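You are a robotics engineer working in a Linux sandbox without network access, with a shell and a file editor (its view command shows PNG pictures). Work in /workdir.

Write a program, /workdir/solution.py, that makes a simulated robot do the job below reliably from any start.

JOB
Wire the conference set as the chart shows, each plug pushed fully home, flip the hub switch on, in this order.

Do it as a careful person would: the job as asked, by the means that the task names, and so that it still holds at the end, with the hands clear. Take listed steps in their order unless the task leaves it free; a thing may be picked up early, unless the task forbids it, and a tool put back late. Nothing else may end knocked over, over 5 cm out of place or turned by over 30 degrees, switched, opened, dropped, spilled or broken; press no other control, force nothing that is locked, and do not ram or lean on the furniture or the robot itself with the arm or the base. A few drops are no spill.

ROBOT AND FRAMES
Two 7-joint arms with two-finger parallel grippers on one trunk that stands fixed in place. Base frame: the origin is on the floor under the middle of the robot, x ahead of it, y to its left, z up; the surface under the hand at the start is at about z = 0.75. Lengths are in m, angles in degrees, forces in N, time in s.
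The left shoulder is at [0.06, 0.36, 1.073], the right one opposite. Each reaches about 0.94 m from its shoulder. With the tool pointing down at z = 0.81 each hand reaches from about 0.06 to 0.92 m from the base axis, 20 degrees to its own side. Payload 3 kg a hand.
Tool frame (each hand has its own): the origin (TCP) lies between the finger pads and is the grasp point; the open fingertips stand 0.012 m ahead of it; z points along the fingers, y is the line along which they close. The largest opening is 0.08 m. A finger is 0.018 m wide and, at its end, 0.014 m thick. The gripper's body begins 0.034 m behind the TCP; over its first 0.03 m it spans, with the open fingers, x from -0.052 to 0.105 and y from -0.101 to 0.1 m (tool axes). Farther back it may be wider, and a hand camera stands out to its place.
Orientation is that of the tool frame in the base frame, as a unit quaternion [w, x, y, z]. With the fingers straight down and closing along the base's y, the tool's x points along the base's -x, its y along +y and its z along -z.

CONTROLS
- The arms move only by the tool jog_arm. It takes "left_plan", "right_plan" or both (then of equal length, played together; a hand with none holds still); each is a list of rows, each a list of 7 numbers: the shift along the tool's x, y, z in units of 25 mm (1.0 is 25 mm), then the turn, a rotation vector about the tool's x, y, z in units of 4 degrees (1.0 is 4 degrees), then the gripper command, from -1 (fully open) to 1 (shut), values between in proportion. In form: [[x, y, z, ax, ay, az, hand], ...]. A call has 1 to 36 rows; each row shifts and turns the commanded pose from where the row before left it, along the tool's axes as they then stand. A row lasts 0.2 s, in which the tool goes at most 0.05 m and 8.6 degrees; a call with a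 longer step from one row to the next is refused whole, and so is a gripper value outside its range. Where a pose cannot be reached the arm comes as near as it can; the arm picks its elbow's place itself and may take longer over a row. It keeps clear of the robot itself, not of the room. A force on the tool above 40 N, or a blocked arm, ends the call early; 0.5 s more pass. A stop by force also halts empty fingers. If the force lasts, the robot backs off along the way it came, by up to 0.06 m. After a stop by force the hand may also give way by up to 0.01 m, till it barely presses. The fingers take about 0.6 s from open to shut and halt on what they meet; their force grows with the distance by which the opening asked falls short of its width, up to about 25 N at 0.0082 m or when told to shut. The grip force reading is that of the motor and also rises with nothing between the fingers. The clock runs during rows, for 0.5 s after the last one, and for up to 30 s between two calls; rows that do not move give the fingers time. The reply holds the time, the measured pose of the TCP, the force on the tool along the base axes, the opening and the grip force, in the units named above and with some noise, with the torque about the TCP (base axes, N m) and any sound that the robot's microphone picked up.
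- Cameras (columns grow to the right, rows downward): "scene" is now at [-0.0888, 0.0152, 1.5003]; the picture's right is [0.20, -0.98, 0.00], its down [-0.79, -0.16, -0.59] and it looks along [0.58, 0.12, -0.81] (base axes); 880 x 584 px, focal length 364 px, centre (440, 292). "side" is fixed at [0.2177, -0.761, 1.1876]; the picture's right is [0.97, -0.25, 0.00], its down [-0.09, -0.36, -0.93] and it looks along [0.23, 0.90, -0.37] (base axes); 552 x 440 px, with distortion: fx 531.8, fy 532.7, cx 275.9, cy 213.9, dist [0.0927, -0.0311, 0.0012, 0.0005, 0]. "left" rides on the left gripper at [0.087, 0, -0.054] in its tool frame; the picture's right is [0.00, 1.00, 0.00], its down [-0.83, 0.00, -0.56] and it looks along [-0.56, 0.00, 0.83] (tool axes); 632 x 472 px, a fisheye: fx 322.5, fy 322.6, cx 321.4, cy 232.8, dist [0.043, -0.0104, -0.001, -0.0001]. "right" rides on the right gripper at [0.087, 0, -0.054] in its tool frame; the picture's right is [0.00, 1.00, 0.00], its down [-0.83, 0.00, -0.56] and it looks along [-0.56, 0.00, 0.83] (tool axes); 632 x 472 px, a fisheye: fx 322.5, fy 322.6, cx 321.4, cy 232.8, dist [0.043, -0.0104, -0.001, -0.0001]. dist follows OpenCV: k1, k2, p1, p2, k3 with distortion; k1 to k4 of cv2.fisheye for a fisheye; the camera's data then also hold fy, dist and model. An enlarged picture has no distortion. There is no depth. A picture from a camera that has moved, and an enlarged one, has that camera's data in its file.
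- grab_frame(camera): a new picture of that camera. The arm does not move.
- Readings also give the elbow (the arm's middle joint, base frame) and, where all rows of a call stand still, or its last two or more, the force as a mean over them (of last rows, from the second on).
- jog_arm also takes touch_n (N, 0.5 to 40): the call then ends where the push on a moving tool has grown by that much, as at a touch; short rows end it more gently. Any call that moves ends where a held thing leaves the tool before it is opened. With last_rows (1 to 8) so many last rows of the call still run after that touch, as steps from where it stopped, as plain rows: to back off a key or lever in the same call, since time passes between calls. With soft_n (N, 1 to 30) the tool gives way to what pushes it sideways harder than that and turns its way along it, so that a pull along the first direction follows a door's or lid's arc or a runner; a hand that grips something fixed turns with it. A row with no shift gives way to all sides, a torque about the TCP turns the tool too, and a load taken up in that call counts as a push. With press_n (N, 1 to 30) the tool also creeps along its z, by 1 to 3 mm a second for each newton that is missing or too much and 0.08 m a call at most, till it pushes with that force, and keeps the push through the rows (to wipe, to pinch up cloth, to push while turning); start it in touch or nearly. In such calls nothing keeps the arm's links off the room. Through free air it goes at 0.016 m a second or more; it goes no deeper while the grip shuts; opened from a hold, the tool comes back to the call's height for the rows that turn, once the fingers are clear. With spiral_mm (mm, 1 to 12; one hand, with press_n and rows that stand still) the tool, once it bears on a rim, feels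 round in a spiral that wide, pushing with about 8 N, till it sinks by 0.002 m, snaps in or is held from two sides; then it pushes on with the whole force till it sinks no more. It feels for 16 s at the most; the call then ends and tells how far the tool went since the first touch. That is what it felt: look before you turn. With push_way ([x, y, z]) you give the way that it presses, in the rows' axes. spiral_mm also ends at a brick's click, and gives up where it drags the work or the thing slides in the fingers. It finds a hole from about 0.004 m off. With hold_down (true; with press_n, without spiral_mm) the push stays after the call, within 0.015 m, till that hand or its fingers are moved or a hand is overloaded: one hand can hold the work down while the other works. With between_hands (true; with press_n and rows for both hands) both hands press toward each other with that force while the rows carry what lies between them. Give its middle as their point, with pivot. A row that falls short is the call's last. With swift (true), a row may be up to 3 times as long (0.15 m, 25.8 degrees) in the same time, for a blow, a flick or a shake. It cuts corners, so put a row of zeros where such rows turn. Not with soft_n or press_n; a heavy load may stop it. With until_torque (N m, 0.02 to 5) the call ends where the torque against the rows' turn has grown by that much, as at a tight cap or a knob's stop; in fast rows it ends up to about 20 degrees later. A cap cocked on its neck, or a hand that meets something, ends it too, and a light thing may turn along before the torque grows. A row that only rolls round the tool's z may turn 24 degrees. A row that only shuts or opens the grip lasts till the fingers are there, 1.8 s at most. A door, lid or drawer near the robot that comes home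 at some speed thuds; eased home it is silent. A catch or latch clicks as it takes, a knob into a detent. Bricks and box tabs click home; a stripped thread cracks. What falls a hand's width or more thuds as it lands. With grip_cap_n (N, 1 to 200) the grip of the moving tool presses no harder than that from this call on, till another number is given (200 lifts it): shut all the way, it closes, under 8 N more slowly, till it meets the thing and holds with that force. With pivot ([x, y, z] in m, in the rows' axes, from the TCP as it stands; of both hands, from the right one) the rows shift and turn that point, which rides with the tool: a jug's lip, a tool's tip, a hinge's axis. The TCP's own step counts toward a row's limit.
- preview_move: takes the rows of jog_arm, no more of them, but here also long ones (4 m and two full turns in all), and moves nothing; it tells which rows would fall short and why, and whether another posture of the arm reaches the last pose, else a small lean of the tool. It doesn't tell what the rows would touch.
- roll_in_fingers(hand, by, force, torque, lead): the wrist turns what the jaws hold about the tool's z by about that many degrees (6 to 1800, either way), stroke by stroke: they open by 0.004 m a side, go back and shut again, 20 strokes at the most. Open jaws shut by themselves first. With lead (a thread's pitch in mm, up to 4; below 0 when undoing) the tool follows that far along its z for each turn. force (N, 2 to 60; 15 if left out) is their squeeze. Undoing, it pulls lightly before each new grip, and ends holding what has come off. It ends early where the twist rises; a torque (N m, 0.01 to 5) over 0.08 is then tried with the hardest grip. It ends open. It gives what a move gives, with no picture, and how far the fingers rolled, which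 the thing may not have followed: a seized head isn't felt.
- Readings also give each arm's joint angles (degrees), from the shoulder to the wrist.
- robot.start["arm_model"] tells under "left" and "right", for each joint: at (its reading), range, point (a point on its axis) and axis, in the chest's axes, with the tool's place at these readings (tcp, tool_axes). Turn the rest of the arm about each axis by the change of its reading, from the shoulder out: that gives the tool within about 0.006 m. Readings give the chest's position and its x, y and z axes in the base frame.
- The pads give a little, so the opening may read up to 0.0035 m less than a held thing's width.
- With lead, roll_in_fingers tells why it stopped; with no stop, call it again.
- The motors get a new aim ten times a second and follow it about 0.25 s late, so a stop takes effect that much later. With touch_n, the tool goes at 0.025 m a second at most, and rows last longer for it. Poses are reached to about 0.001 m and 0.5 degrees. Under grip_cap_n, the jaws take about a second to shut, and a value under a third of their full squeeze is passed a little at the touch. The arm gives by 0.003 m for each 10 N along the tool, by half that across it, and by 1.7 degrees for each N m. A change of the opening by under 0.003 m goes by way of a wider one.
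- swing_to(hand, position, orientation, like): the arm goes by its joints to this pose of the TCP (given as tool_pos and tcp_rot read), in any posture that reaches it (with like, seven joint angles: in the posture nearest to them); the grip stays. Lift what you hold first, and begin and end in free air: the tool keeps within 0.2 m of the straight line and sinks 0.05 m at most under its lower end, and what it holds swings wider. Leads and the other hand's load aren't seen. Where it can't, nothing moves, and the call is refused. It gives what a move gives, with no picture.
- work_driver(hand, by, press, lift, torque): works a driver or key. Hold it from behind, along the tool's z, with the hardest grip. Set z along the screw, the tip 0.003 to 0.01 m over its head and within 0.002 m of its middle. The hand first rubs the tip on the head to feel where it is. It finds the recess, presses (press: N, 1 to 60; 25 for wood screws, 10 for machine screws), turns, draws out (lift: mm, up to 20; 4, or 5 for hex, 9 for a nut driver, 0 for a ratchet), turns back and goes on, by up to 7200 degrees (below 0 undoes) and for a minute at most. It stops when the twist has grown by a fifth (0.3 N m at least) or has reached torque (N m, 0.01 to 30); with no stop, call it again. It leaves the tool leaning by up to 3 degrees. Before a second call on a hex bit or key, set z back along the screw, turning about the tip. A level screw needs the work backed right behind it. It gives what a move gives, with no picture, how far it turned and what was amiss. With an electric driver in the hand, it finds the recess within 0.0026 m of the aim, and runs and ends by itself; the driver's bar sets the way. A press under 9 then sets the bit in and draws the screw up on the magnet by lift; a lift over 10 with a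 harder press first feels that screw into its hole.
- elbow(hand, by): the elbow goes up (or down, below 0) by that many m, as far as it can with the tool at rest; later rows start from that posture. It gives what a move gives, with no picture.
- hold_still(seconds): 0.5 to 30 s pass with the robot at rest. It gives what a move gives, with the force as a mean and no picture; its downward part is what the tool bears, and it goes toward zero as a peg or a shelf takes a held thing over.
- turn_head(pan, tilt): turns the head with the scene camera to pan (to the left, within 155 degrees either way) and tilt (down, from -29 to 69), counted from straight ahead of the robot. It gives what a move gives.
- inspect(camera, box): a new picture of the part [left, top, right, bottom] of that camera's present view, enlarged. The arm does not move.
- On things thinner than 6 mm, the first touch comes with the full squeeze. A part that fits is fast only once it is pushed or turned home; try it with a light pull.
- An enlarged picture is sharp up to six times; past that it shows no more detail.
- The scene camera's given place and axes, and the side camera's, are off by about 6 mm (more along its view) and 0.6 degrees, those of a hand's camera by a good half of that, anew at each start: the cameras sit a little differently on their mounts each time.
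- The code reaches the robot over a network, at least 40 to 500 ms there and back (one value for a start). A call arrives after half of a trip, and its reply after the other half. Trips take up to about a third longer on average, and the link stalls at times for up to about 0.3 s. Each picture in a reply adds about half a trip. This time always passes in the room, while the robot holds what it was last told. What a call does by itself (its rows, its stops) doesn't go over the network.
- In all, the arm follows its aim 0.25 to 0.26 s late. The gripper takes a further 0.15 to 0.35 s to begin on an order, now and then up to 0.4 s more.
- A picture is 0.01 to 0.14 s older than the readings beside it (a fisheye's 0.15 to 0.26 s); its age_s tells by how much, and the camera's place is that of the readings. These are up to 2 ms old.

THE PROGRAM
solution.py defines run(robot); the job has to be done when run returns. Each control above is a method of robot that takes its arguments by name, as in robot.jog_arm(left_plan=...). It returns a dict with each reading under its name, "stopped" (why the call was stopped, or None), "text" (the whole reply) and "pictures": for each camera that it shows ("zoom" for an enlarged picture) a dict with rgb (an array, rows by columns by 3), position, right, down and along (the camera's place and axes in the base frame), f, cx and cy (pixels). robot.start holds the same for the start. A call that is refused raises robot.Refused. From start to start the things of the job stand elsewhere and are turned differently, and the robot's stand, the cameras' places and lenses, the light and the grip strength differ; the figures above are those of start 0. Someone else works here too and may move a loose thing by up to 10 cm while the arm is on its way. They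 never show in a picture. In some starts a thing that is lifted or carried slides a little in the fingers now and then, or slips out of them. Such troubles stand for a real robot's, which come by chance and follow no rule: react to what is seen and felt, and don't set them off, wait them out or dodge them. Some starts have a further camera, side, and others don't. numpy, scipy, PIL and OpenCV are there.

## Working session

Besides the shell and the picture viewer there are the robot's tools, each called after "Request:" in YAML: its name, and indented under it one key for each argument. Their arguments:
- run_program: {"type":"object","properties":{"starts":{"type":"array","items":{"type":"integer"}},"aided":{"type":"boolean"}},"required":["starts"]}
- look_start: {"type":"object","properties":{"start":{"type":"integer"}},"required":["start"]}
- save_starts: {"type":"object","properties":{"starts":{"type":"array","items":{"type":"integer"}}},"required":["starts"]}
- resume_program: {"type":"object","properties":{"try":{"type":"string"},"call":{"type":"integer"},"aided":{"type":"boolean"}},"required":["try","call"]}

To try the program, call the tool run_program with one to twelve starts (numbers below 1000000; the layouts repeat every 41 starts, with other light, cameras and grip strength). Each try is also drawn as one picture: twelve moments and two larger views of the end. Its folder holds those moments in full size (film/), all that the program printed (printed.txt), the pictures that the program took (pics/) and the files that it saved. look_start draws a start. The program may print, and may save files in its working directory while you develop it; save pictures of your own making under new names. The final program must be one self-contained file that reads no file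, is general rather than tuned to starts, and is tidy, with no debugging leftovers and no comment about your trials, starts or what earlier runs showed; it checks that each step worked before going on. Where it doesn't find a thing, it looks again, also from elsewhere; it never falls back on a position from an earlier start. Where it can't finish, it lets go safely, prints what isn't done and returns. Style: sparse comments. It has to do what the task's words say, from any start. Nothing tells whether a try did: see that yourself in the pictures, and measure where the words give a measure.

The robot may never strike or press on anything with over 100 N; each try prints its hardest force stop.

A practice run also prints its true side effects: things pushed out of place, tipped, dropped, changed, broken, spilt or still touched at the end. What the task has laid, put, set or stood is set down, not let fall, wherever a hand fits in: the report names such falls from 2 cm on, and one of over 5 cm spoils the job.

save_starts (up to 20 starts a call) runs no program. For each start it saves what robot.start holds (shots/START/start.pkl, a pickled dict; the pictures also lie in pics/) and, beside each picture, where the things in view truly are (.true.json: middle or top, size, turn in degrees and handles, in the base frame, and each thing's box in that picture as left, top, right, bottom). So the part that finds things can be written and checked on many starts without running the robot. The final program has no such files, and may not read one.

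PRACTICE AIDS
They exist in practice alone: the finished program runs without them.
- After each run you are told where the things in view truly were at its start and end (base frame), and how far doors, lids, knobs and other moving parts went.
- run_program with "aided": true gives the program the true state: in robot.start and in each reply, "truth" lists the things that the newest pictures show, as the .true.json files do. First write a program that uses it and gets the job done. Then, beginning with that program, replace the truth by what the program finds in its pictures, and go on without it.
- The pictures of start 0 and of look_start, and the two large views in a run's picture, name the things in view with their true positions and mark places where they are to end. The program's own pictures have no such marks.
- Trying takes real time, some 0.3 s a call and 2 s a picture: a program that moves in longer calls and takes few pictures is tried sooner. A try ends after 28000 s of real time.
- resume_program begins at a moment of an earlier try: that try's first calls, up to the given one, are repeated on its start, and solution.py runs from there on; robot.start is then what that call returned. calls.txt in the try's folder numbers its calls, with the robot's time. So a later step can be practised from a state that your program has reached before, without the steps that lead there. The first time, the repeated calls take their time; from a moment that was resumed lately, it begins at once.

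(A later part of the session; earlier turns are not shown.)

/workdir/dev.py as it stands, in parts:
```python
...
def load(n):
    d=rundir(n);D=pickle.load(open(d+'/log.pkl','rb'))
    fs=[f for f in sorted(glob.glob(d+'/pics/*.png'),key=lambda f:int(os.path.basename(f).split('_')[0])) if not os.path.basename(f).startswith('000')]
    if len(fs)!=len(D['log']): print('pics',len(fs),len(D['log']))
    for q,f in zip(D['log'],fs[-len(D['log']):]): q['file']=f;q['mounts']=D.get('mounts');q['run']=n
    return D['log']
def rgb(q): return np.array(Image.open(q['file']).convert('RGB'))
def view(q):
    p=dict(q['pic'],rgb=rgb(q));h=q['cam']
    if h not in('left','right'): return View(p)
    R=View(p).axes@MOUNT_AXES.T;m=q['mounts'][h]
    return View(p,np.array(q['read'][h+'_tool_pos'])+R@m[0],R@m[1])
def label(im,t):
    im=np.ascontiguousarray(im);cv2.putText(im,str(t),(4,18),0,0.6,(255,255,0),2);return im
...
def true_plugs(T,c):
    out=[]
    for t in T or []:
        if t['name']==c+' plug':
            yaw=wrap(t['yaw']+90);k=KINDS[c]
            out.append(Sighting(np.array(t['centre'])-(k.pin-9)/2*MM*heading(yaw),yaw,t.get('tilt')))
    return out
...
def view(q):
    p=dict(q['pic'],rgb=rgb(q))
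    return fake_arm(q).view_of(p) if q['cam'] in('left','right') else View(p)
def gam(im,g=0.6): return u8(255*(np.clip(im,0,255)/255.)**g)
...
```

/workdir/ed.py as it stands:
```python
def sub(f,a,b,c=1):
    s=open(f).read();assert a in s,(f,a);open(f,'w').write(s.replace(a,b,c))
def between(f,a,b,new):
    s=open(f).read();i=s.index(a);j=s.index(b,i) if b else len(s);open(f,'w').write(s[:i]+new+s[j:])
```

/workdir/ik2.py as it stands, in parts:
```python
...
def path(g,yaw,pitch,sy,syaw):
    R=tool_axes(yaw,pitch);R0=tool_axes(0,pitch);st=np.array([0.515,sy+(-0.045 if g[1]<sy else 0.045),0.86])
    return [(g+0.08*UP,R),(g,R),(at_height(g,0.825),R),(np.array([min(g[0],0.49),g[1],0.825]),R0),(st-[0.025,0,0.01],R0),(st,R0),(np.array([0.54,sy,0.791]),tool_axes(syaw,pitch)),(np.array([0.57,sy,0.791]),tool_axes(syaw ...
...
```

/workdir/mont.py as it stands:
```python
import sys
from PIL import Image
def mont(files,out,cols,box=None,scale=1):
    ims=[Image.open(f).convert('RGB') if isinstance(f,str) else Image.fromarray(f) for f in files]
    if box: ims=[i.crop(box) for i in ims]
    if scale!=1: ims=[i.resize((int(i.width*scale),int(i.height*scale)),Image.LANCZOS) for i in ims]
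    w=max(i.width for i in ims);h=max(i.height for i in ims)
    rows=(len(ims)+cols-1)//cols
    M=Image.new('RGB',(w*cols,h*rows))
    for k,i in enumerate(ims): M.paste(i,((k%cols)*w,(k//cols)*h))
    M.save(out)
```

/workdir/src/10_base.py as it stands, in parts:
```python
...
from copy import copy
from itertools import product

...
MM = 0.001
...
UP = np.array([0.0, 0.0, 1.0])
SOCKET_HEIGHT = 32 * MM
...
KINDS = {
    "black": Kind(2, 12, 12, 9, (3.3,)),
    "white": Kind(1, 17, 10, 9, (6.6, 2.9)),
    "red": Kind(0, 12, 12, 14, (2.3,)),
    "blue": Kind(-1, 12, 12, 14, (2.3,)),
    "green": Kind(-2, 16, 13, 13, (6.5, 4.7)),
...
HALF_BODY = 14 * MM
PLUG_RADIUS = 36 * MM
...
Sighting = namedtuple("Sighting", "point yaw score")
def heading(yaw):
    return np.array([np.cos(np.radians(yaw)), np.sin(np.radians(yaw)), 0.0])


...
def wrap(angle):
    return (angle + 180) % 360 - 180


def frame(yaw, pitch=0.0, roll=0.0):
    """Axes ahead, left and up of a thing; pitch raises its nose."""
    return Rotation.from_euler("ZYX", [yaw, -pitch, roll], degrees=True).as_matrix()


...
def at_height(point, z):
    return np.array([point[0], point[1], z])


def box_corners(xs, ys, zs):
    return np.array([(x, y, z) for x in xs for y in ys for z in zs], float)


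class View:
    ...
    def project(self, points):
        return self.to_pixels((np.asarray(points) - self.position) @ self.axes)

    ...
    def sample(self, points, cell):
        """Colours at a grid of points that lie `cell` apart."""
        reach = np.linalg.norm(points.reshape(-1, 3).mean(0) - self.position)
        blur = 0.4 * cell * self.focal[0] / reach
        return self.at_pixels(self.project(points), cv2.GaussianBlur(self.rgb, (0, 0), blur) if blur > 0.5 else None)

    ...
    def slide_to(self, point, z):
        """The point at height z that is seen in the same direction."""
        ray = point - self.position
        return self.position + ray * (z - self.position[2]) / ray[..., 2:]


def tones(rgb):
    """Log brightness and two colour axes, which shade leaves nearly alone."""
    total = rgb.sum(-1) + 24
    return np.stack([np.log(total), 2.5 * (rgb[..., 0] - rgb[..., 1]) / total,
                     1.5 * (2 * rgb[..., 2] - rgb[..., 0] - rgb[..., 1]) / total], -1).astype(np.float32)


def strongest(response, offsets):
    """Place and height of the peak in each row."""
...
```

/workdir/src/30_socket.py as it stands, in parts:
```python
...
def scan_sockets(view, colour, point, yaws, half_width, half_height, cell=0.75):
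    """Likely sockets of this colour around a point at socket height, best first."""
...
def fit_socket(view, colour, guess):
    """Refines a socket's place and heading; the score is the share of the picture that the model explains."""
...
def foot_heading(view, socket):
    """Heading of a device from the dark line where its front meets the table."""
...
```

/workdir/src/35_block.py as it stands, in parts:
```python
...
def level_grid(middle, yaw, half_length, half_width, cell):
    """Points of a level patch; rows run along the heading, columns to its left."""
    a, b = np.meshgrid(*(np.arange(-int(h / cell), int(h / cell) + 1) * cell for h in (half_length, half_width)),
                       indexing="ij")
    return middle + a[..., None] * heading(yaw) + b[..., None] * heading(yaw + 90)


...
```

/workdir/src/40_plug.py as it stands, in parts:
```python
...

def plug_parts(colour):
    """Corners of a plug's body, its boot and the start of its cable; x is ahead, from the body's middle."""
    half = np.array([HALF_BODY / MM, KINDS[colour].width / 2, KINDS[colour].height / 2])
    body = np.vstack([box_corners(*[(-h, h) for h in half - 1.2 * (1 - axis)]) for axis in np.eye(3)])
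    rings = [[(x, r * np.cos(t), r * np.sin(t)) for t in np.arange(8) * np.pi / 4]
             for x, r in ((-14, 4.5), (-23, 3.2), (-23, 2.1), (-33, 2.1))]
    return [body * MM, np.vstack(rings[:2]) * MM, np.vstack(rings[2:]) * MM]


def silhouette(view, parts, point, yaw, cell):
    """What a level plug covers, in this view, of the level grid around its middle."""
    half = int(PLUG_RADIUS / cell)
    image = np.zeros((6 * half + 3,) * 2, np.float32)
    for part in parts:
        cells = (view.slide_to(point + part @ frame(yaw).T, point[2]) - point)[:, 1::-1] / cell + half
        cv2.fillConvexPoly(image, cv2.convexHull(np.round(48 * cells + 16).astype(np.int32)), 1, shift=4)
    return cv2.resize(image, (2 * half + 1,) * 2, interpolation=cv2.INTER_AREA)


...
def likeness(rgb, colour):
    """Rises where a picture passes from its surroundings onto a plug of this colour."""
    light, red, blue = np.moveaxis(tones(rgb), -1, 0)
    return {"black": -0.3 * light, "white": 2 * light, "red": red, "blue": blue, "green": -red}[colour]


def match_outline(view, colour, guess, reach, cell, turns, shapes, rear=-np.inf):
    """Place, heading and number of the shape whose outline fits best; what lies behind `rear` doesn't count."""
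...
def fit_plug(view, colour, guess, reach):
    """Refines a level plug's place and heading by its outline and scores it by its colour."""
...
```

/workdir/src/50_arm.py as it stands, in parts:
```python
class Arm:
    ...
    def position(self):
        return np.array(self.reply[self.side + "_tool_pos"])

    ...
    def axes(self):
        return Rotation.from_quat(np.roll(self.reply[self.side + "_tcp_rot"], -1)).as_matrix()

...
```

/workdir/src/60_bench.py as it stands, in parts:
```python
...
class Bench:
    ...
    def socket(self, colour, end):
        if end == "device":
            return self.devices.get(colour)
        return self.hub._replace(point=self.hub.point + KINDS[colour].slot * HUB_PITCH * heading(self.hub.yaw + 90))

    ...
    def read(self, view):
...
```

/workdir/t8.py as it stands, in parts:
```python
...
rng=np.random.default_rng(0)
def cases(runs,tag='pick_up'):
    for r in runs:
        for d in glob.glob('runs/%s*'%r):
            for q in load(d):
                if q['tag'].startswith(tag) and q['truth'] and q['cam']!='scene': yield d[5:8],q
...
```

```bash
cd /workdir && cat > t13.py <<'E'
exec(open('t8.py').read().split("if __name__")[0])
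def foot_line(view, socket, mode):
    """Moves a socket onto the front of its device, by the dark line where that meets the table."""
    grid = level_grid(socket.point - SOCKET_HEIGHT * UP, socket.yaw, 8 * MM, 26 * MM, 0.2 * MM)[:, ::2]
    ahead, left = np.linspace(-8, 8, len(grid)), np.linspace(-26, 26, grid.shape[1])
    g=tones(view.sample(grid, 0.2 * MM))[..., 0].T
    r=[-ndimage.gaussian_filter(g,(2,2),order=(0,1),mode='nearest'),3*ndimage.gaussian_filter(g,(2,2),order=(0,2),mode='nearest'),ndimage.gaussian_filter(g,(2,2),order=(0,1),mode='nearest')][mode]
    places, strength = strongest(r, ahead)
    tilts, levels = (g.reshape(-1, 1) for g in np.meshgrid(np.arange(-0.12, 0.12, 0.004), ahead))
    near = (np.abs(places - levels - tilts * left) < 0.25) & (strength > 0.015)
    near = near[near.sum(1).argmax()]
    if near.sum() < 5: return None
    tilt, level = np.polyfit(left[near], places[near], 1)
    return Sighting(socket.point + level * MM * heading(socket.yaw), socket.yaw - np.degrees(tilt), near.mean())
for r,q in list(cases(sys.argv[1:] or ['025'],'sight_plug')):
    v=view(q);c=q['tag'].split()[1]
    for p in true_plugs(q['truth'],c):
        if p.point[2]<0.775 or np.linalg.norm(v.project(p.point)/v.rgb.shape[0]-0.5)>0.36: continue
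        g=Sighting(at_height(p.point+rng.normal(0,0.005,3),0.782),p.yaw+rng.normal(0,4),1);t=time.time()
        sh=[plug_parts(c)[:2]]
        f,_=match_outline(v,c,g,0.025,0.7*MM,range(-16,17,4),sh);f,_=match_outline(v,c,f,3*MM,0.25*MM,np.arange(-3,3.1,0.5),sh)
        s=f._replace(point=f.point+HALF_BODY*heading(f.yaw));o=[]
        for m in range(3):
            l=foot_line(v,s,m);o.append('none' if l is None else '%5.1f %5.1f %.2f'%((l.point-s.point)@heading(s.yaw)/MM,l.yaw-s.yaw,l.score))
        print(q['n'],'%5s'%c,'z%.2f'%v.position[2],((f.point-p.point)[:2]/MM).round(1),'%.2f'%f.score,*o,sep=' | ')
E
python t13.py
```

```text
239 | black | z0.92 | [-6.5 -0.4] | 0.21 |  -3.2   7.1 0.21 |  -2.4   7.4 0.17 |  -0.1  -2.2 0.15
422 | white | z1.05 | [-1.5 -0. ] | 0.62 |   0.5  -2.5 0.49 |   1.0  -2.5 0.66 |   1.4  -2.5 0.65
424 |   red | z1.05 | [0.4 0.4] | 0.67 |  -1.6   0.2 0.45 |  -1.1   0.1 0.71 |  -0.6   0.2 0.56
427 | black | z1.05 | [ 2.4 -0.1] | 0.38 |  -1.1  -0.2 0.46 |  -0.6  -0.2 0.74 |  -0.1  -0.2 0.57
429 | white | z1.05 | [ 1.3 -0.4] | 0.60 |  -0.2   1.2 0.62 |   0.4   1.2 0.64 |   0.8   1.2 0.63
431 |   red | z1.05 | [2.9 0.1] | 0.74 |  -1.0  -0.2 0.61 |  -0.4  -0.1 0.74 |   0.0  -0.2 0.56
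433 |  blue | z1.05 | [ 2.9 -0.2] | 0.76 |  -0.9  -0.1 0.51 |  -0.4  -0.1 0.60 |   6.1  -0.1 0.50
435 | green | z1.05 | [ 0.3 -0.3] | 0.61 |   2.1  -0.8 0.34 |   2.6  -0.8 0.53 |   3.0  -0.4 0.34
437 |  blue | z1.05 | [ 3.2 -0.8] | 0.75 |  -1.8   0.5 0.70 |  -1.3   0.5 0.76 |  -0.8   0.5 0.68
439 | green | z1.05 | [ 2.6 -0.6] | 0.68 |  -1.1  -0.2 0.53 |  -0.6  -0.2 0.65 |  -0.1  -0.2 0.60
443 | white | z0.92 | [-0.2 -0.6] | 0.67 |   1.7   1.8 0.63 |   2.9   1.7 0.64 |   3.5   1.8 0.63
465 | white | z1.05 | [-0.7 -0.2] | 0.63 |   0.2  -3.0 0.50 |   0.7  -3.0 0.65 |   1.2  -3.0 0.64
467 |   red | z1.05 | [0.6 0.5] | 0.66 |  -1.8   0.1 0.45 |  -1.2   0.1 0.70 |  -0.8   0.2 0.54
470 | black | z1.05 | [ 2.8 -0.2] | 0.38 |  -1.3  -0.2 0.46 |  -0.7  -0.3 0.73 |  -0.3  -0.3 0.62
472 | white | z1.05 | [ 1.3 -0.3] | 0.61 |   0.1   0.9 0.63 |   0.6   0.9 0.65 |   1.1   0.9 0.63
474 |   red | z1.05 | [3. 0.] | 0.73 |  -1.0  -0.3 0.65 |  -0.5  -0.3 0.74 |  -0.0  -0.3 0.56
476 |  blue | z1.05 | [ 3.3 -0.1] | 0.76 |  -1.1  -0.5 0.54 |  -0.6  -0.5 0.60 |  -0.2  -0.6 0.43
478 | green | z1.05 | [ 2.5 -0.5] | 0.68 |  -1.1  -0.4 0.45 |  -0.6  -0.4 0.61 |   5.9  -0.5 0.32
480 |  blue | z1.05 | [ 2.5 -0.7] | 0.76 |  -1.2   0.2 0.64 |  -0.7   0.2 0.74 |  -0.2   0.2 0.59
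482 | green | z1.05 | [ 2.3 -0.9] | 0.68 |   7.8  -0.1 0.69 |  -0.5  -0.2 0.65 |  -0.0  -0.2 0.64
486 | white | z0.92 | [-0.3 -0.6] | 0.66 |   1.7   1.2 0.69 |   2.8   1.2 0.72 |   3.4   1.2 0.75
506 | white | z1.05 | [-1.  -0.1] | 0.62 |   0.4  -2.9 0.48 |   0.9  -2.9 0.65 |   1.4  -2.9 0.64
508 |   red | z1.05 | [0.4 0.3] | 0.68 |  -1.8   0.5 0.45 |  -1.2   0.5 0.67 |  -0.8   0.5 0.55
511 | black | z1.05 | [ 2.3 -0.6] | 0.38 |   2.1  -0.8 0.46 |  -0.7  -0.8 0.74 |  -0.2  -0.8 0.52
513 | white | z1.05 | [ 1.1 -0.4] | 0.61 |   0.2  -0.1 0.63 |   0.7  -0.2 0.64 |   1.2  -0.2 0.63
515 |   red | z1.05 | [3. 0.] | 0.74 |  -1.2  -0.0 0.60 |  -0.7   0.0 0.74 |  -0.2  -0.0 0.57
517 |  blue | z1.05 | [ 3.  -0.1] | 0.75 |  -1.1   0.2 0.52 |  -0.5   0.2 0.60 |   5.9   0.5 0.43
519 | green | z1.05 | [ 2.5 -0.6] | 0.69 |  -1.0  -0.1 0.45 |  -0.5  -0.1 0.63 |   6.1  -0.1 0.53
521 |  blue | z1.05 | [ 2.4 -0.8] | 0.77 |  -1.2   0.5 0.68 |  -0.7   0.5 0.75 |  -0.2   0.5 0.63
523 | green | z1.05 | [ 2.4 -0.8] | 0.66 |   7.9   0.1 0.44 |  -0.4   0.1 0.65 |   0.0   0.1 0.63
528 | white | z0.89 | [-1.7 -0.4] | 0.54 |   1.5  -2.4 0.80 |   2.0  -2.6 0.49 |   3.9  -2.6 0.73
```

```bash
cd /workdir && python - <<'E'
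exec(open('dev.py').read())
L=load(25);ims=[]
for q in L:
    if q['n'] in(470,472,474,476,478):
        c=q['tag'].split()[1];v=view(q);p=min(true_plugs(q['truth'],c),key=lambda p:abs(p.point[1]-v.position[1]))
        im=v.sample(level_grid(p.point,p.yaw,0.032,0.012,0.0001),0.0001)
        ims.append(label(gam(im)[::-1,::-1][120:],q['n']))
        k=ndimage.gaussian_filter(likeness(im,c),(2,1.5),order=(0,1));o=[]
        for x in (-30,-25,-23,-21,-19,-17,-15,-14,-13,-12,-11,-10,-5,0,5):
            r=k[320+x*10];o.append('%d:%.2f'%(x,(120+r[120:].argmin()-r[:120].argmax())/20))
        print(c,*o)
mont(ims,'v/a.png',5)
E
```

```text
black -30:1.85 -25:1.85 -23:1.85 -21:2.65 -19:3.00 -17:3.30 -15:3.60 -14:3.80 -13:3.95 -12:3.80 -11:5.05 -10:5.55 -5:5.75 0:5.75 5:5.75
white -30:1.75 -25:1.80 -23:1.80 -21:2.95 -19:3.25 -17:3.55 -15:3.95 -14:4.05 -13:4.25 -12:7.25 -11:8.10 -10:8.45 -5:8.60 0:8.60 5:8.60
red -30:1.75 -25:1.75 -23:1.75 -21:1.80 -19:2.90 -17:3.20 -15:3.50 -14:3.65 -13:3.90 -12:4.00 -11:4.70 -10:5.45 -5:5.75 0:5.75 5:5.80
blue -30:1.85 -25:1.85 -23:1.80 -21:1.85 -19:2.90 -17:3.25 -15:3.55 -14:3.75 -13:3.90 -12:4.05 -11:4.65 -10:5.40 -5:5.85 0:5.85 5:5.75
green -30:1.75 -25:1.80 -23:1.75 -21:2.60 -19:2.90 -17:3.25 -15:3.55 -14:3.70 -13:4.15 -12:6.30 -11:7.05 -10:7.55 -5:7.75 0:7.75 5:7.80
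```

View /workdir/v/a.png

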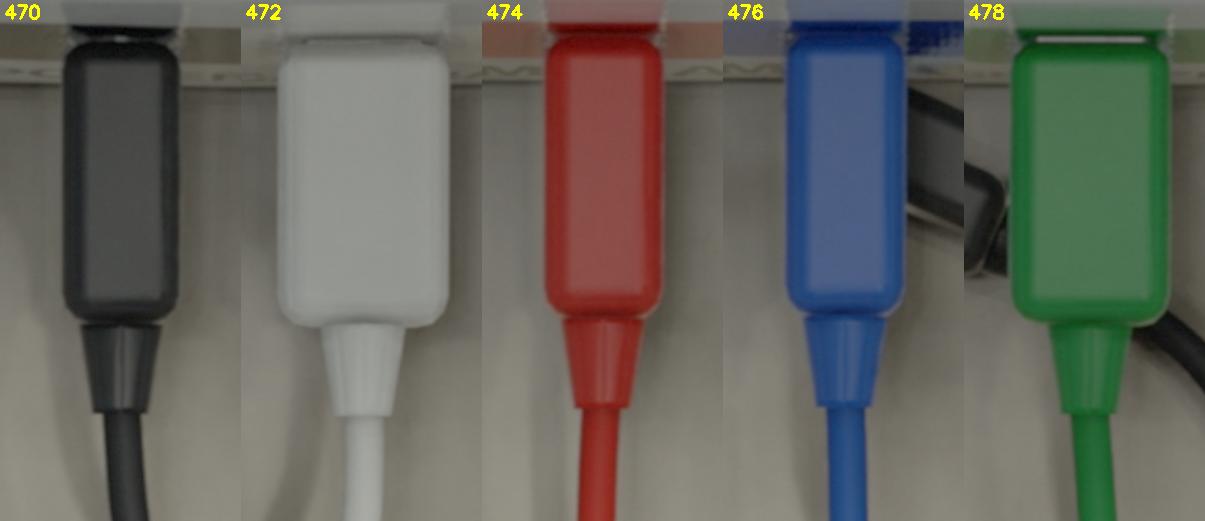

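```bash
cd /workdir && python t8.py 025 2>&1 | tail -7; python - <<'E'
from ed import *
f='src/40_plug.py'
between(f,"    half = np.array([HALF_BODY / MM","def silhouette",'''    half = np.array([HALF_BODY / MM, KINDS[colour].width / 2, KINDS[colour].height / 2]) - 3
    ball = np.delete(box_corners(*[(-1, 0, 1)] * 3), 13, axis=0)
    body = [corner * half + 2.9 * way / np.linalg.norm(way)
            for corner in box_corners(*[(-1, 1)] * 3) for way in ball if min(corner * way) >= 0]
    rings = [[(x, r * np.cos(t), r * np.sin(t)) for t in np.arange(8) * np.pi / 4]
             for x, r in ((-14, 4.15), (-23, 2.75), (-23, 1.9), (-33, 1.9))]
    return [np.array(body) * MM, np.vstack(rings[:2]) * MM, np.vstack(rings[2:]) * MM]


''')
sub(f,"def plug_parts","@cache\ndef plug_parts")
sub('src/10_base.py',"from itertools","from functools import cache\nfrom itertools")
E
python --version; python t8.py 025 2>&1 | tail -12; python t13.py | cut -d'|' -f1-5,7
```

```text
024 66 black [-0.2  1.9  0. ] yaw -4.6 0.56 z 0.756 tilt 90
025 277 white [ 3.2 -0.1 -4. ] yaw 0.3 0.8 z 0.759 tilt 92
black 20 [-0.51  0.64 -0.86  0.68] [0.42 0.5  1.15 0.09] 0.52
white 19 [ 0.04  0.03 -0.15  0.68] [0.89 0.35 0.65 0.06] 0.6
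red 23 [ 0.19 -0.04  1.13  0.82] [1.21 0.51 4.97 0.04] 0.75
blue 18 [ 0.8  -0.02 -0.04  0.81] [1.03 0.31 0.39 0.05] 0.74
green 21 [ 0.25 -0.07 -0.39  0.85] [0.55 0.4  0.81 0.01] 0.82
Python 3.13.15
015 164 red [ 0.6 -1.2  0. ] yaw 24.2 0.78 z 0.756 tilt 90
024 50 black [-0.3  2.   0. ] yaw -7.8 0.52 z 0.756 tilt 90
024 66 black [0.8 1.6 0. ] yaw -5.1 0.55 z 0.756 tilt 90
025 144 black [-4.4 -1.   0. ] yaw -0.2 0.61 z 0.756 tilt 90
025 216 black [-4.3 -0.6  0. ] yaw -5.5 0.6 z 0.756 tilt 90
025 271 white [ 3.5  0.8 -3. ] yaw -2.5 0.71 z 0.758 tilt 84
025 277 white [ 4.5 -0.1 -4. ] yaw 0.8 0.77 z 0.759 tilt 92
black 20 [ 0.08  0.2  -1.44  0.62] [1.53 0.79 2.61 0.07] 0.52
white 19 [ 1.32  0.08 -0.2   0.73] [1.05 0.33 0.73 0.05] 0.66
red 23 [0.81 0.   1.15 0.83] [1.21 0.45 4.94 0.06] 0.73
blue 18 [ 1.27 -0.05  0.24  0.84] [0.44 0.3  0.45 0.05] 0.76
green 21 [ 1.07 -0.07 -0.06  0.88] [0.56 0.38 0.4  0.01] 0.84
239 | black | z0.92 | [-5.5 -0.4] | 0.26 |  -3.4   6.9 0.21 
422 | white | z1.05 | [-1.  -0.3] | 0.85 |   0.6  -3.0 0.65 
424 |   red | z1.05 | [-0.8 -0. ] | 0.79 |   0.2   0.1 0.70 
427 | black | z1.05 | [ 1.1 -0.1] | 0.47 |   0.7  -1.2 0.74 
429 | white | z1.05 | [ 1.3 -0.4] | 0.81 |   0.4   0.7 0.64 
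431 |   red | z1.05 | [1.9 0.1] | 0.84 |   0.6  -0.1 0.74 
433 |  blue | z1.05 | [ 2.1 -0.2] | 0.81 |   0.3  -0.1 0.60 
435 | green | z1.05 | [ 1.2 -0.5] | 0.80 |   1.7  -2.3 0.60 
437 |  blue | z1.05 | [ 1.5 -0.5] | 0.80 |   0.5   1.0 0.76 
439 | green | z1.05 | [ 1.4 -0.6] | 0.78 |   0.6   0.3 0.65 
443 | white | z0.92 | [ 0.7 -0.6] | 0.88 |   2.0   1.3 0.63 
465 | white | z1.05 | [-0.5 -0.4] | 0.84 |   0.5  -3.0 0.66 
467 |   red | z1.05 | [-0.6  0. ] | 0.79 |   0.1   0.1 0.68 
470 | black | z1.05 | [1.5 0. ] | 0.46 |   0.5  -1.3 0.74 
472 | white | z1.05 | [ 1.5 -0.3] | 0.83 |   0.4   0.9 0.65 
474 |   red | z1.05 | [2. 0.] | 0.83 |   0.5  -0.3 0.74 
476 |  blue | z1.05 | [ 2.3 -0.1] | 0.82 |   0.4  -0.0 0.60 
478 | green | z1.05 | [ 1.3 -0.5] | 0.79 |   0.6  -0.4 0.61 
480 |  blue | z1.05 | [ 1.2 -0.7] | 0.80 |   0.5   0.7 0.74 
482 | green | z1.05 | [ 1.1 -0.9] | 0.77 |   0.7  -0.2 0.65 
486 | white | z0.92 | [ 0.2 -0.6] | 0.86 |   2.3   1.2 0.73 
506 | white | z1.05 | [-0.5 -0.3] | 0.84 |   0.5  -2.9 0.66 
508 |   red | z1.05 | [-0.8  0. ] | 0.79 |   0.1  -0.0 0.68 
511 | black | z1.05 | [ 1.  -0.6] | 0.47 |   0.6  -0.8 0.74 
513 | white | z1.05 | [ 1.3 -0.6] | 0.83 |   0.5   0.3 0.65 
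515 |   red | z1.05 | [1.8 0. ] | 0.83 |   0.6   0.0 0.74 
517 |  blue | z1.05 | [ 2.  -0.1] | 0.81 |   0.5   0.2 0.60 
519 | green | z1.05 | [ 1.3 -0.6] | 0.79 |   0.7  -0.1 0.63 
521 |  blue | z1.05 | [ 1.2 -0.8] | 0.80 |   0.6   1.0 0.75 
523 | green | z1.05 | [ 1.3 -0.8] | 0.77 |   0.7   0.1 0.65 
528 | white | z0.89 | [-0.2 -0.2] | 0.87 |   0.6  -3.1 0.55 
```

```bash
cd /workdir && sed -n 20,40p t8.py; cat > t14.py <<'E'
exec(open('t8.py').read().split("if __name__")[0])
ims=[];ims2=[]
for r,q in cases(['024','025']):
    if (r,q['n']) not in (('024',50),('024',66),('025',144),('025',216)): continue
    c='black';v=view(q);p=min(true_plugs(q['truth'],c),key=lambda p:np.linalg.norm(v.project(p.point)-np.array(v.rgb.shape[1::-1])/2))
    f=fit_plug(v,c,p._replace(point=at_height(p.point,0.756)),12*MM)
    g=level_grid(f.point,0,PLUG_RADIUS,PLUG_RADIUS,0.0002);raw=v.sample(g,0.0002);im=gam(raw,0.5);ims2.append(im.copy())
    s=silhouette(v,plug_parts(c)[:2],f.point,f.yaw,0.0002)
    cv2.drawContours(im,cv2.findContours((s>0.5).astype(np.uint8),0,1)[0],-1,(255,255,0),1);ims.append(im)
mont(ims+ims2,'v/a.png',4)
E
python t14.py
```

```text
        print(r,q['n'],c,e.round(1),'yaw',round(wrap(f.yaw-p.yaw),1),round(f.score,2),'z',p.point[2],'tilt',p.score)
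        im=gam(v.rgb);cv2.polylines(im,[cv2.convexHull(v.project(f.point+plug_parts(c)[0]@frame(f.yaw).T).round().astype(np.int32))],True,(255,255,0),1)
        x,y=v.project(p.point).astype(int);ims.append(label(cv2.resize(im[max(y-110,0):y+90,max(x-100,0):x+100],(300,300)),(r,q['n'])))
  for c in KINDS: a=np.array(E[c]);print(c,len(a),a.mean(0).round(2),a.std(0).round(2),a[:,3].min().round(2))
  mont(ims[:12],'v/a.png',6)
```

View /workdir/v/a.png

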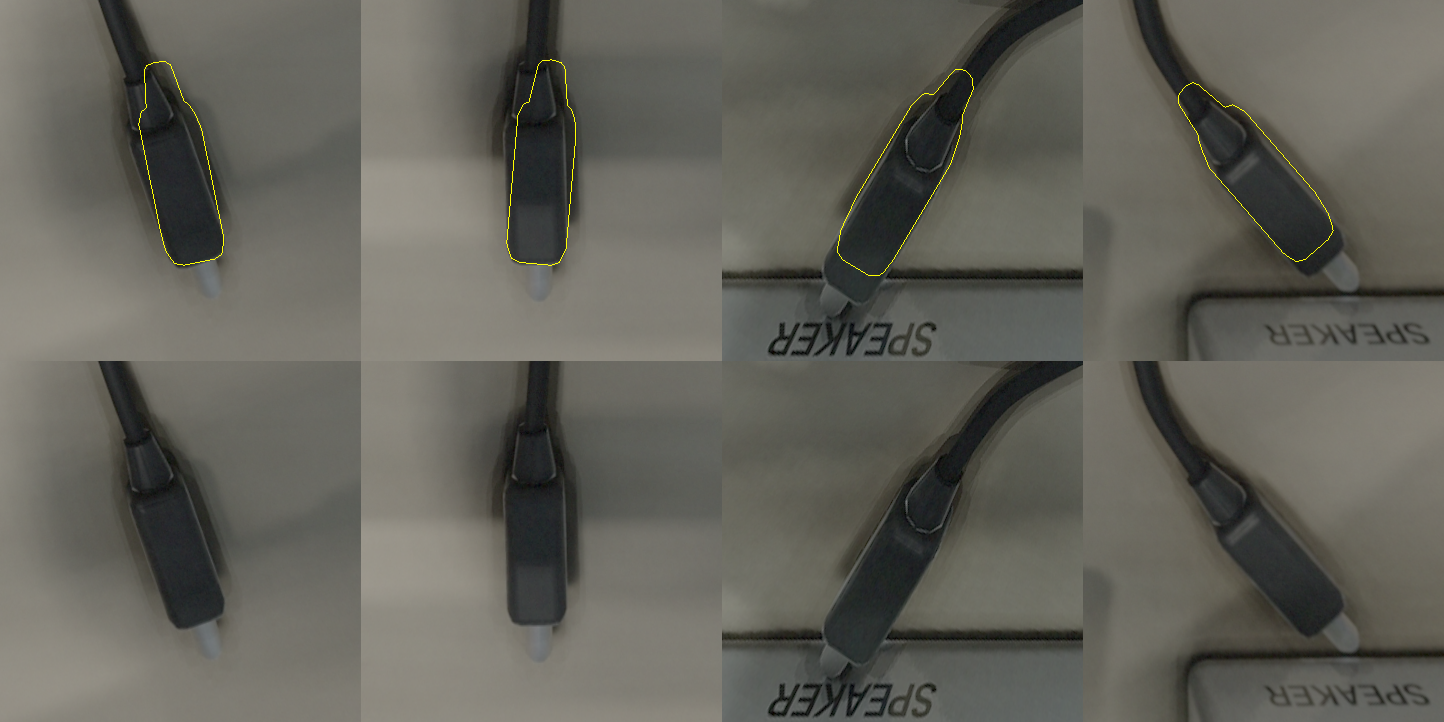

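```bash
cd /workdir && cat > t14.py <<'E'
exec(open('t8.py').read().split("if __name__")[0])
C=[]
for r,q in cases(['010','011','012','013','014','015','017','018','022','023','024','025']):
    if not q['tag'].endswith('black'): continue
    v=view(q);T=true_plugs(q['truth'],'black')
    if T: C.append((v,min(T,key=lambda p:np.linalg.norm(v.project(p.point)-np.array(v.rgb.shape[1::-1])/2))))
print(len(C));sh=[plug_parts('black')[:2]]
for kl,kb,rear in ((.3,0,-1),(.3,0,-9),(.3,1,-1),(.3,1,-9),(.15,1,-9),(.15,0,-9),(.15,2,-9),(.15,2,-1),(.3,2,-9),(.15,1,-5)):
    def likeness(rgb,c):
        light, red, blue = np.moveaxis(tones(rgb), -1, 0);return -kl*light+kb*(blue-red)/2
    E=[]
    for v,p in C:
        g=Sighting(at_height(p.point+rng.normal(0,0.003,3),0.756),p.yaw+rng.normal(0,5),1)
        f,_=match_outline(v,'black',g,0.012,0.7*MM,range(-16,17,4),sh);f,_=match_outline(v,'black',f,7*MM,0.3*MM,np.arange(-4,4.1,1),sh,rear*MM if rear<-1 else -1)
        E.append((*((f.point-p.point)@frame(p.yaw)/MM)[:2],wrap(f.yaw-p.yaw)))
    E=np.array(E);print(kl,kb,rear,E.mean(0).round(2),E.std(0).round(2),np.abs(E-[1.2,0,0]).max(0).round(1))
E
time python t14.py
```

```text
Traceback (most recent call last):
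  File "/workdir/t14.py", line 3, in <module>
    for r,q in cases(['010','011','012','013','014','015','017','018','022','023','024','025']):
               ~~~~~^^^^^^^^^^^^^^^^^^^^^^^^^^^^^^^^^^^^^^^^^^^^^^^^^^^^^^^^^^^^^^^^^^^^^^^^^^^
  File "<string>", line 6, in cases
  File "<string>", line 8, in load
EOFError: Ran out of input

real	0m0.302s
user	0m0.473s
sys	0m0.032s
```

```bash
cd /workdir && sed -i "s/'010','011','012',//" t14.py; time python t14.py
```

```text
20
0.3 0 -1 [ 0.11  0.25 -1.17] [1.53 0.77 2.42] [5.6 2.  7. ]
0.3 0 -9 [ 0.49  0.16 -0.72] [0.47 0.83 3.16] [1.5 2.3 9.7]
0.3 1 -1 [ 0.56  0.07 -0.11] [0.49 0.54 1.33] [1.6 1.4 3.2]
0.3 1 -9 [ 0.45  0.06 -0.01] [0.49 0.62 2.02] [1.6 1.9 7.2]
0.15 1 -9 [ 0.45  0.07 -0.08] [0.48 0.46 1.07] [1.7 1.  2.2]
0.15 0 -9 [ 0.52  0.13 -0.67] [0.52 0.71 2.47] [1.6 2.2 8.9]
0.15 2 -9 [0.38 0.07 0.08] [0.44 0.47 0.9 ] [1.6 0.9 2.3]
0.15 2 -1 [ 0.49  0.15 -0.24] [0.49 0.47 0.79] [1.5 1.2 1.9]
0.3 2 -9 [ 0.42  0.06 -0.05] [0.47 0.46 1.32] [1.6 1.2 3.9]
0.15 1 -5 [ 0.45  0.11 -0.14] [0.51 0.55 1.51] [1.7 1.1 4. ]
real	0m16.362s
user	0m16.019s
sys	0m0.526s
```

```bash
cd /workdir && cat > t15.py <<'E'
exec(open('t13.py').read().split("for r,q in")[0])
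o=[]
for d in sorted(glob.glob('runs/0*')):
    if not os.path.exists(d+'/log.pkl') or int(d[5:8])<13: continue
    for q in load(d):
        if not q['tag'].startswith('sight_socket') or len(q['tag'].split())<2: continue
        v=view(q);c=q['tag'].split()[1];h,w=v.rgb.shape[:2]
        p=v.slide_to(v.position+v.axes@np.r_[(np.array([w,h])/2-v.centre)/v.focal,1],0.782)
        R=scan_sockets(v,c,p,[-12,0,12],0.025,0.025)
        if not R or R[0].score<0.6: o.append((d[5:8],q['n'],c,'norough'));continue
        s=fit_socket(v,c,R[0])
        if s.score<0.8: o.append((d[5:8],q['n'],c,'fit %.2f'%s.score));continue
        y=foot_heading(v,s);l=foot_line(v,s,1)
        print('%.1f/%.1f/%.0f/%.1f'%(y-s.yaw,l.yaw-y,l.score*100,(l.point-s.point)[0]/MM),end='  ')
print(o)
E
time python t15.py
```

```text
0.0/0.0/75/2.2  -0.1/1.2/51/1.6  -0.3/0.0/100/2.3  0.7/0.1/55/2.4  0.3/-0.8/60/1.8  0.5/-0.5/77/2.1  -0.1/-0.3/92/2.0  -0.1/-0.1/65/1.4  0.1/-0.0/95/2.1  0.2/0.1/81/1.1  -0.5/-0.0/66/2.1  -0.6/-0.3/96/2.0  0.1/-0.1/89/2.3  -0.0/0.0/84/1.2  0.3/-0.0/97/1.0  -0.6/-0.2/95/2.2  -0.0/0.0/100/0.7  -0.5/0.0/100/0.9  -0.1/0.0/76/0.9  0.2/-0.1/31/2.0  0.0/-3.6/15/6.2  0.0/7.4/14/8.1  0.0/3.2/26/1.7  0.0/3.0/29/1.7  0.2/-0.0/66/2.0  0.3/-0.0/92/1.0  0.1/-0.2/95/2.1  -0.1/-0.2/71/1.9  -0.1/-0.2/52/1.2  -0.2/0.2/94/2.1  0.3/-0.1/53/1.1  -0.4/-2.0/69/1.6  -0.0/-0.0/100/1.0  0.2/-0.1/81/1.8  0.8/-0.6/92/2.1  0.2/-0.1/82/1.0  0.1/0.0/95/1.1  0.2/-0.1/58/1.9  0.1/-0.2/76/2.0  0.1/-0.0/76/1.1  -0.1/0.0/73/1.4  -0.2/0.1/76/2.1  0.3/-0.1/77/1.9  -1.1/0.5/95/2.0  -0.1/0.1/62/1.1  0.0/-0.2/63/1.0  -0.0/0.0/73/1.2  0.1/-0.1/68/1.1  0.4/0.1/82/1.1  -0.1/0.0/74/1.0  -0.2/0.1/73/1.2  0.1/-0.0/95/2.0  -0.3/0.1/86/2.0  -0.5/0.0/98/2.3  -0.3/0.0/91/2.2  0.1/-0.1/89/2.1  0.2/-0.0/91/1.0  0.5/-0.6/100/2.2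  0.0/0.1/56/0.9  -0.2/0.2/76/2.0  -0.1/-0.1/86/0.9  -0.5/0.3/79/2.2  0.1/-0.0/79/1.0  -0.5/-0.4/100/2.3  -0.2/0.2/57/0.9  -0.2/-0.1/83/2.2  0.2/-0.1/100/2.0  0.3/0.0/74/2.0  0.2/0.0/69/0.8  -0.1/-0.8/55/0.8  0.3/-0.3/58/2.2  -0.3/0.3/77/2.0  0.2/1.0/70/1.4  -0.7/-0.7/100/2.2  -0.2/0.0/65/2.0  -0.4/0.1/76/0.8  -0.1/-0.0/100/2.0  0.0/-0.7/92/1.7  0.2/-0.7/100/2.0  -0.1/-0.3/76/2.2  0.2/-0.0/79/2.2  -0.5/-1.5/58/1.6  -0.8/0.1/100/1.7  -0.0/-0.0/68/1.2  0.0/-0.7/29/1.8  [('015', 191, 'green', 'norough'), ('015', 209, 'green', 'norough'), ('015', 83, 'green', 'fit 0.36'), ('015', 155, 'green', 'fit 0.57'), ('018', 167, 'green', 'norough'), ('024', 155, 'green', 'norough'), ('025', 57, 'black', 'fit 0.00'), ('025', 111, 'black', 'fit 0.00'), ('025', 113, 'black', 'fit 0.00'), ('025', 152, 'black', 'fit 0.00'), ('025', 222, 'black', 'fit 0.00'), ('025', 284, 'white', 'norough'), ('025', 286, 'white', 'norough'), ('025', 356, 'green', 'fit 0.61')]
real	0m5.557s
user	0m10.693s
sys	0m0.132s
```

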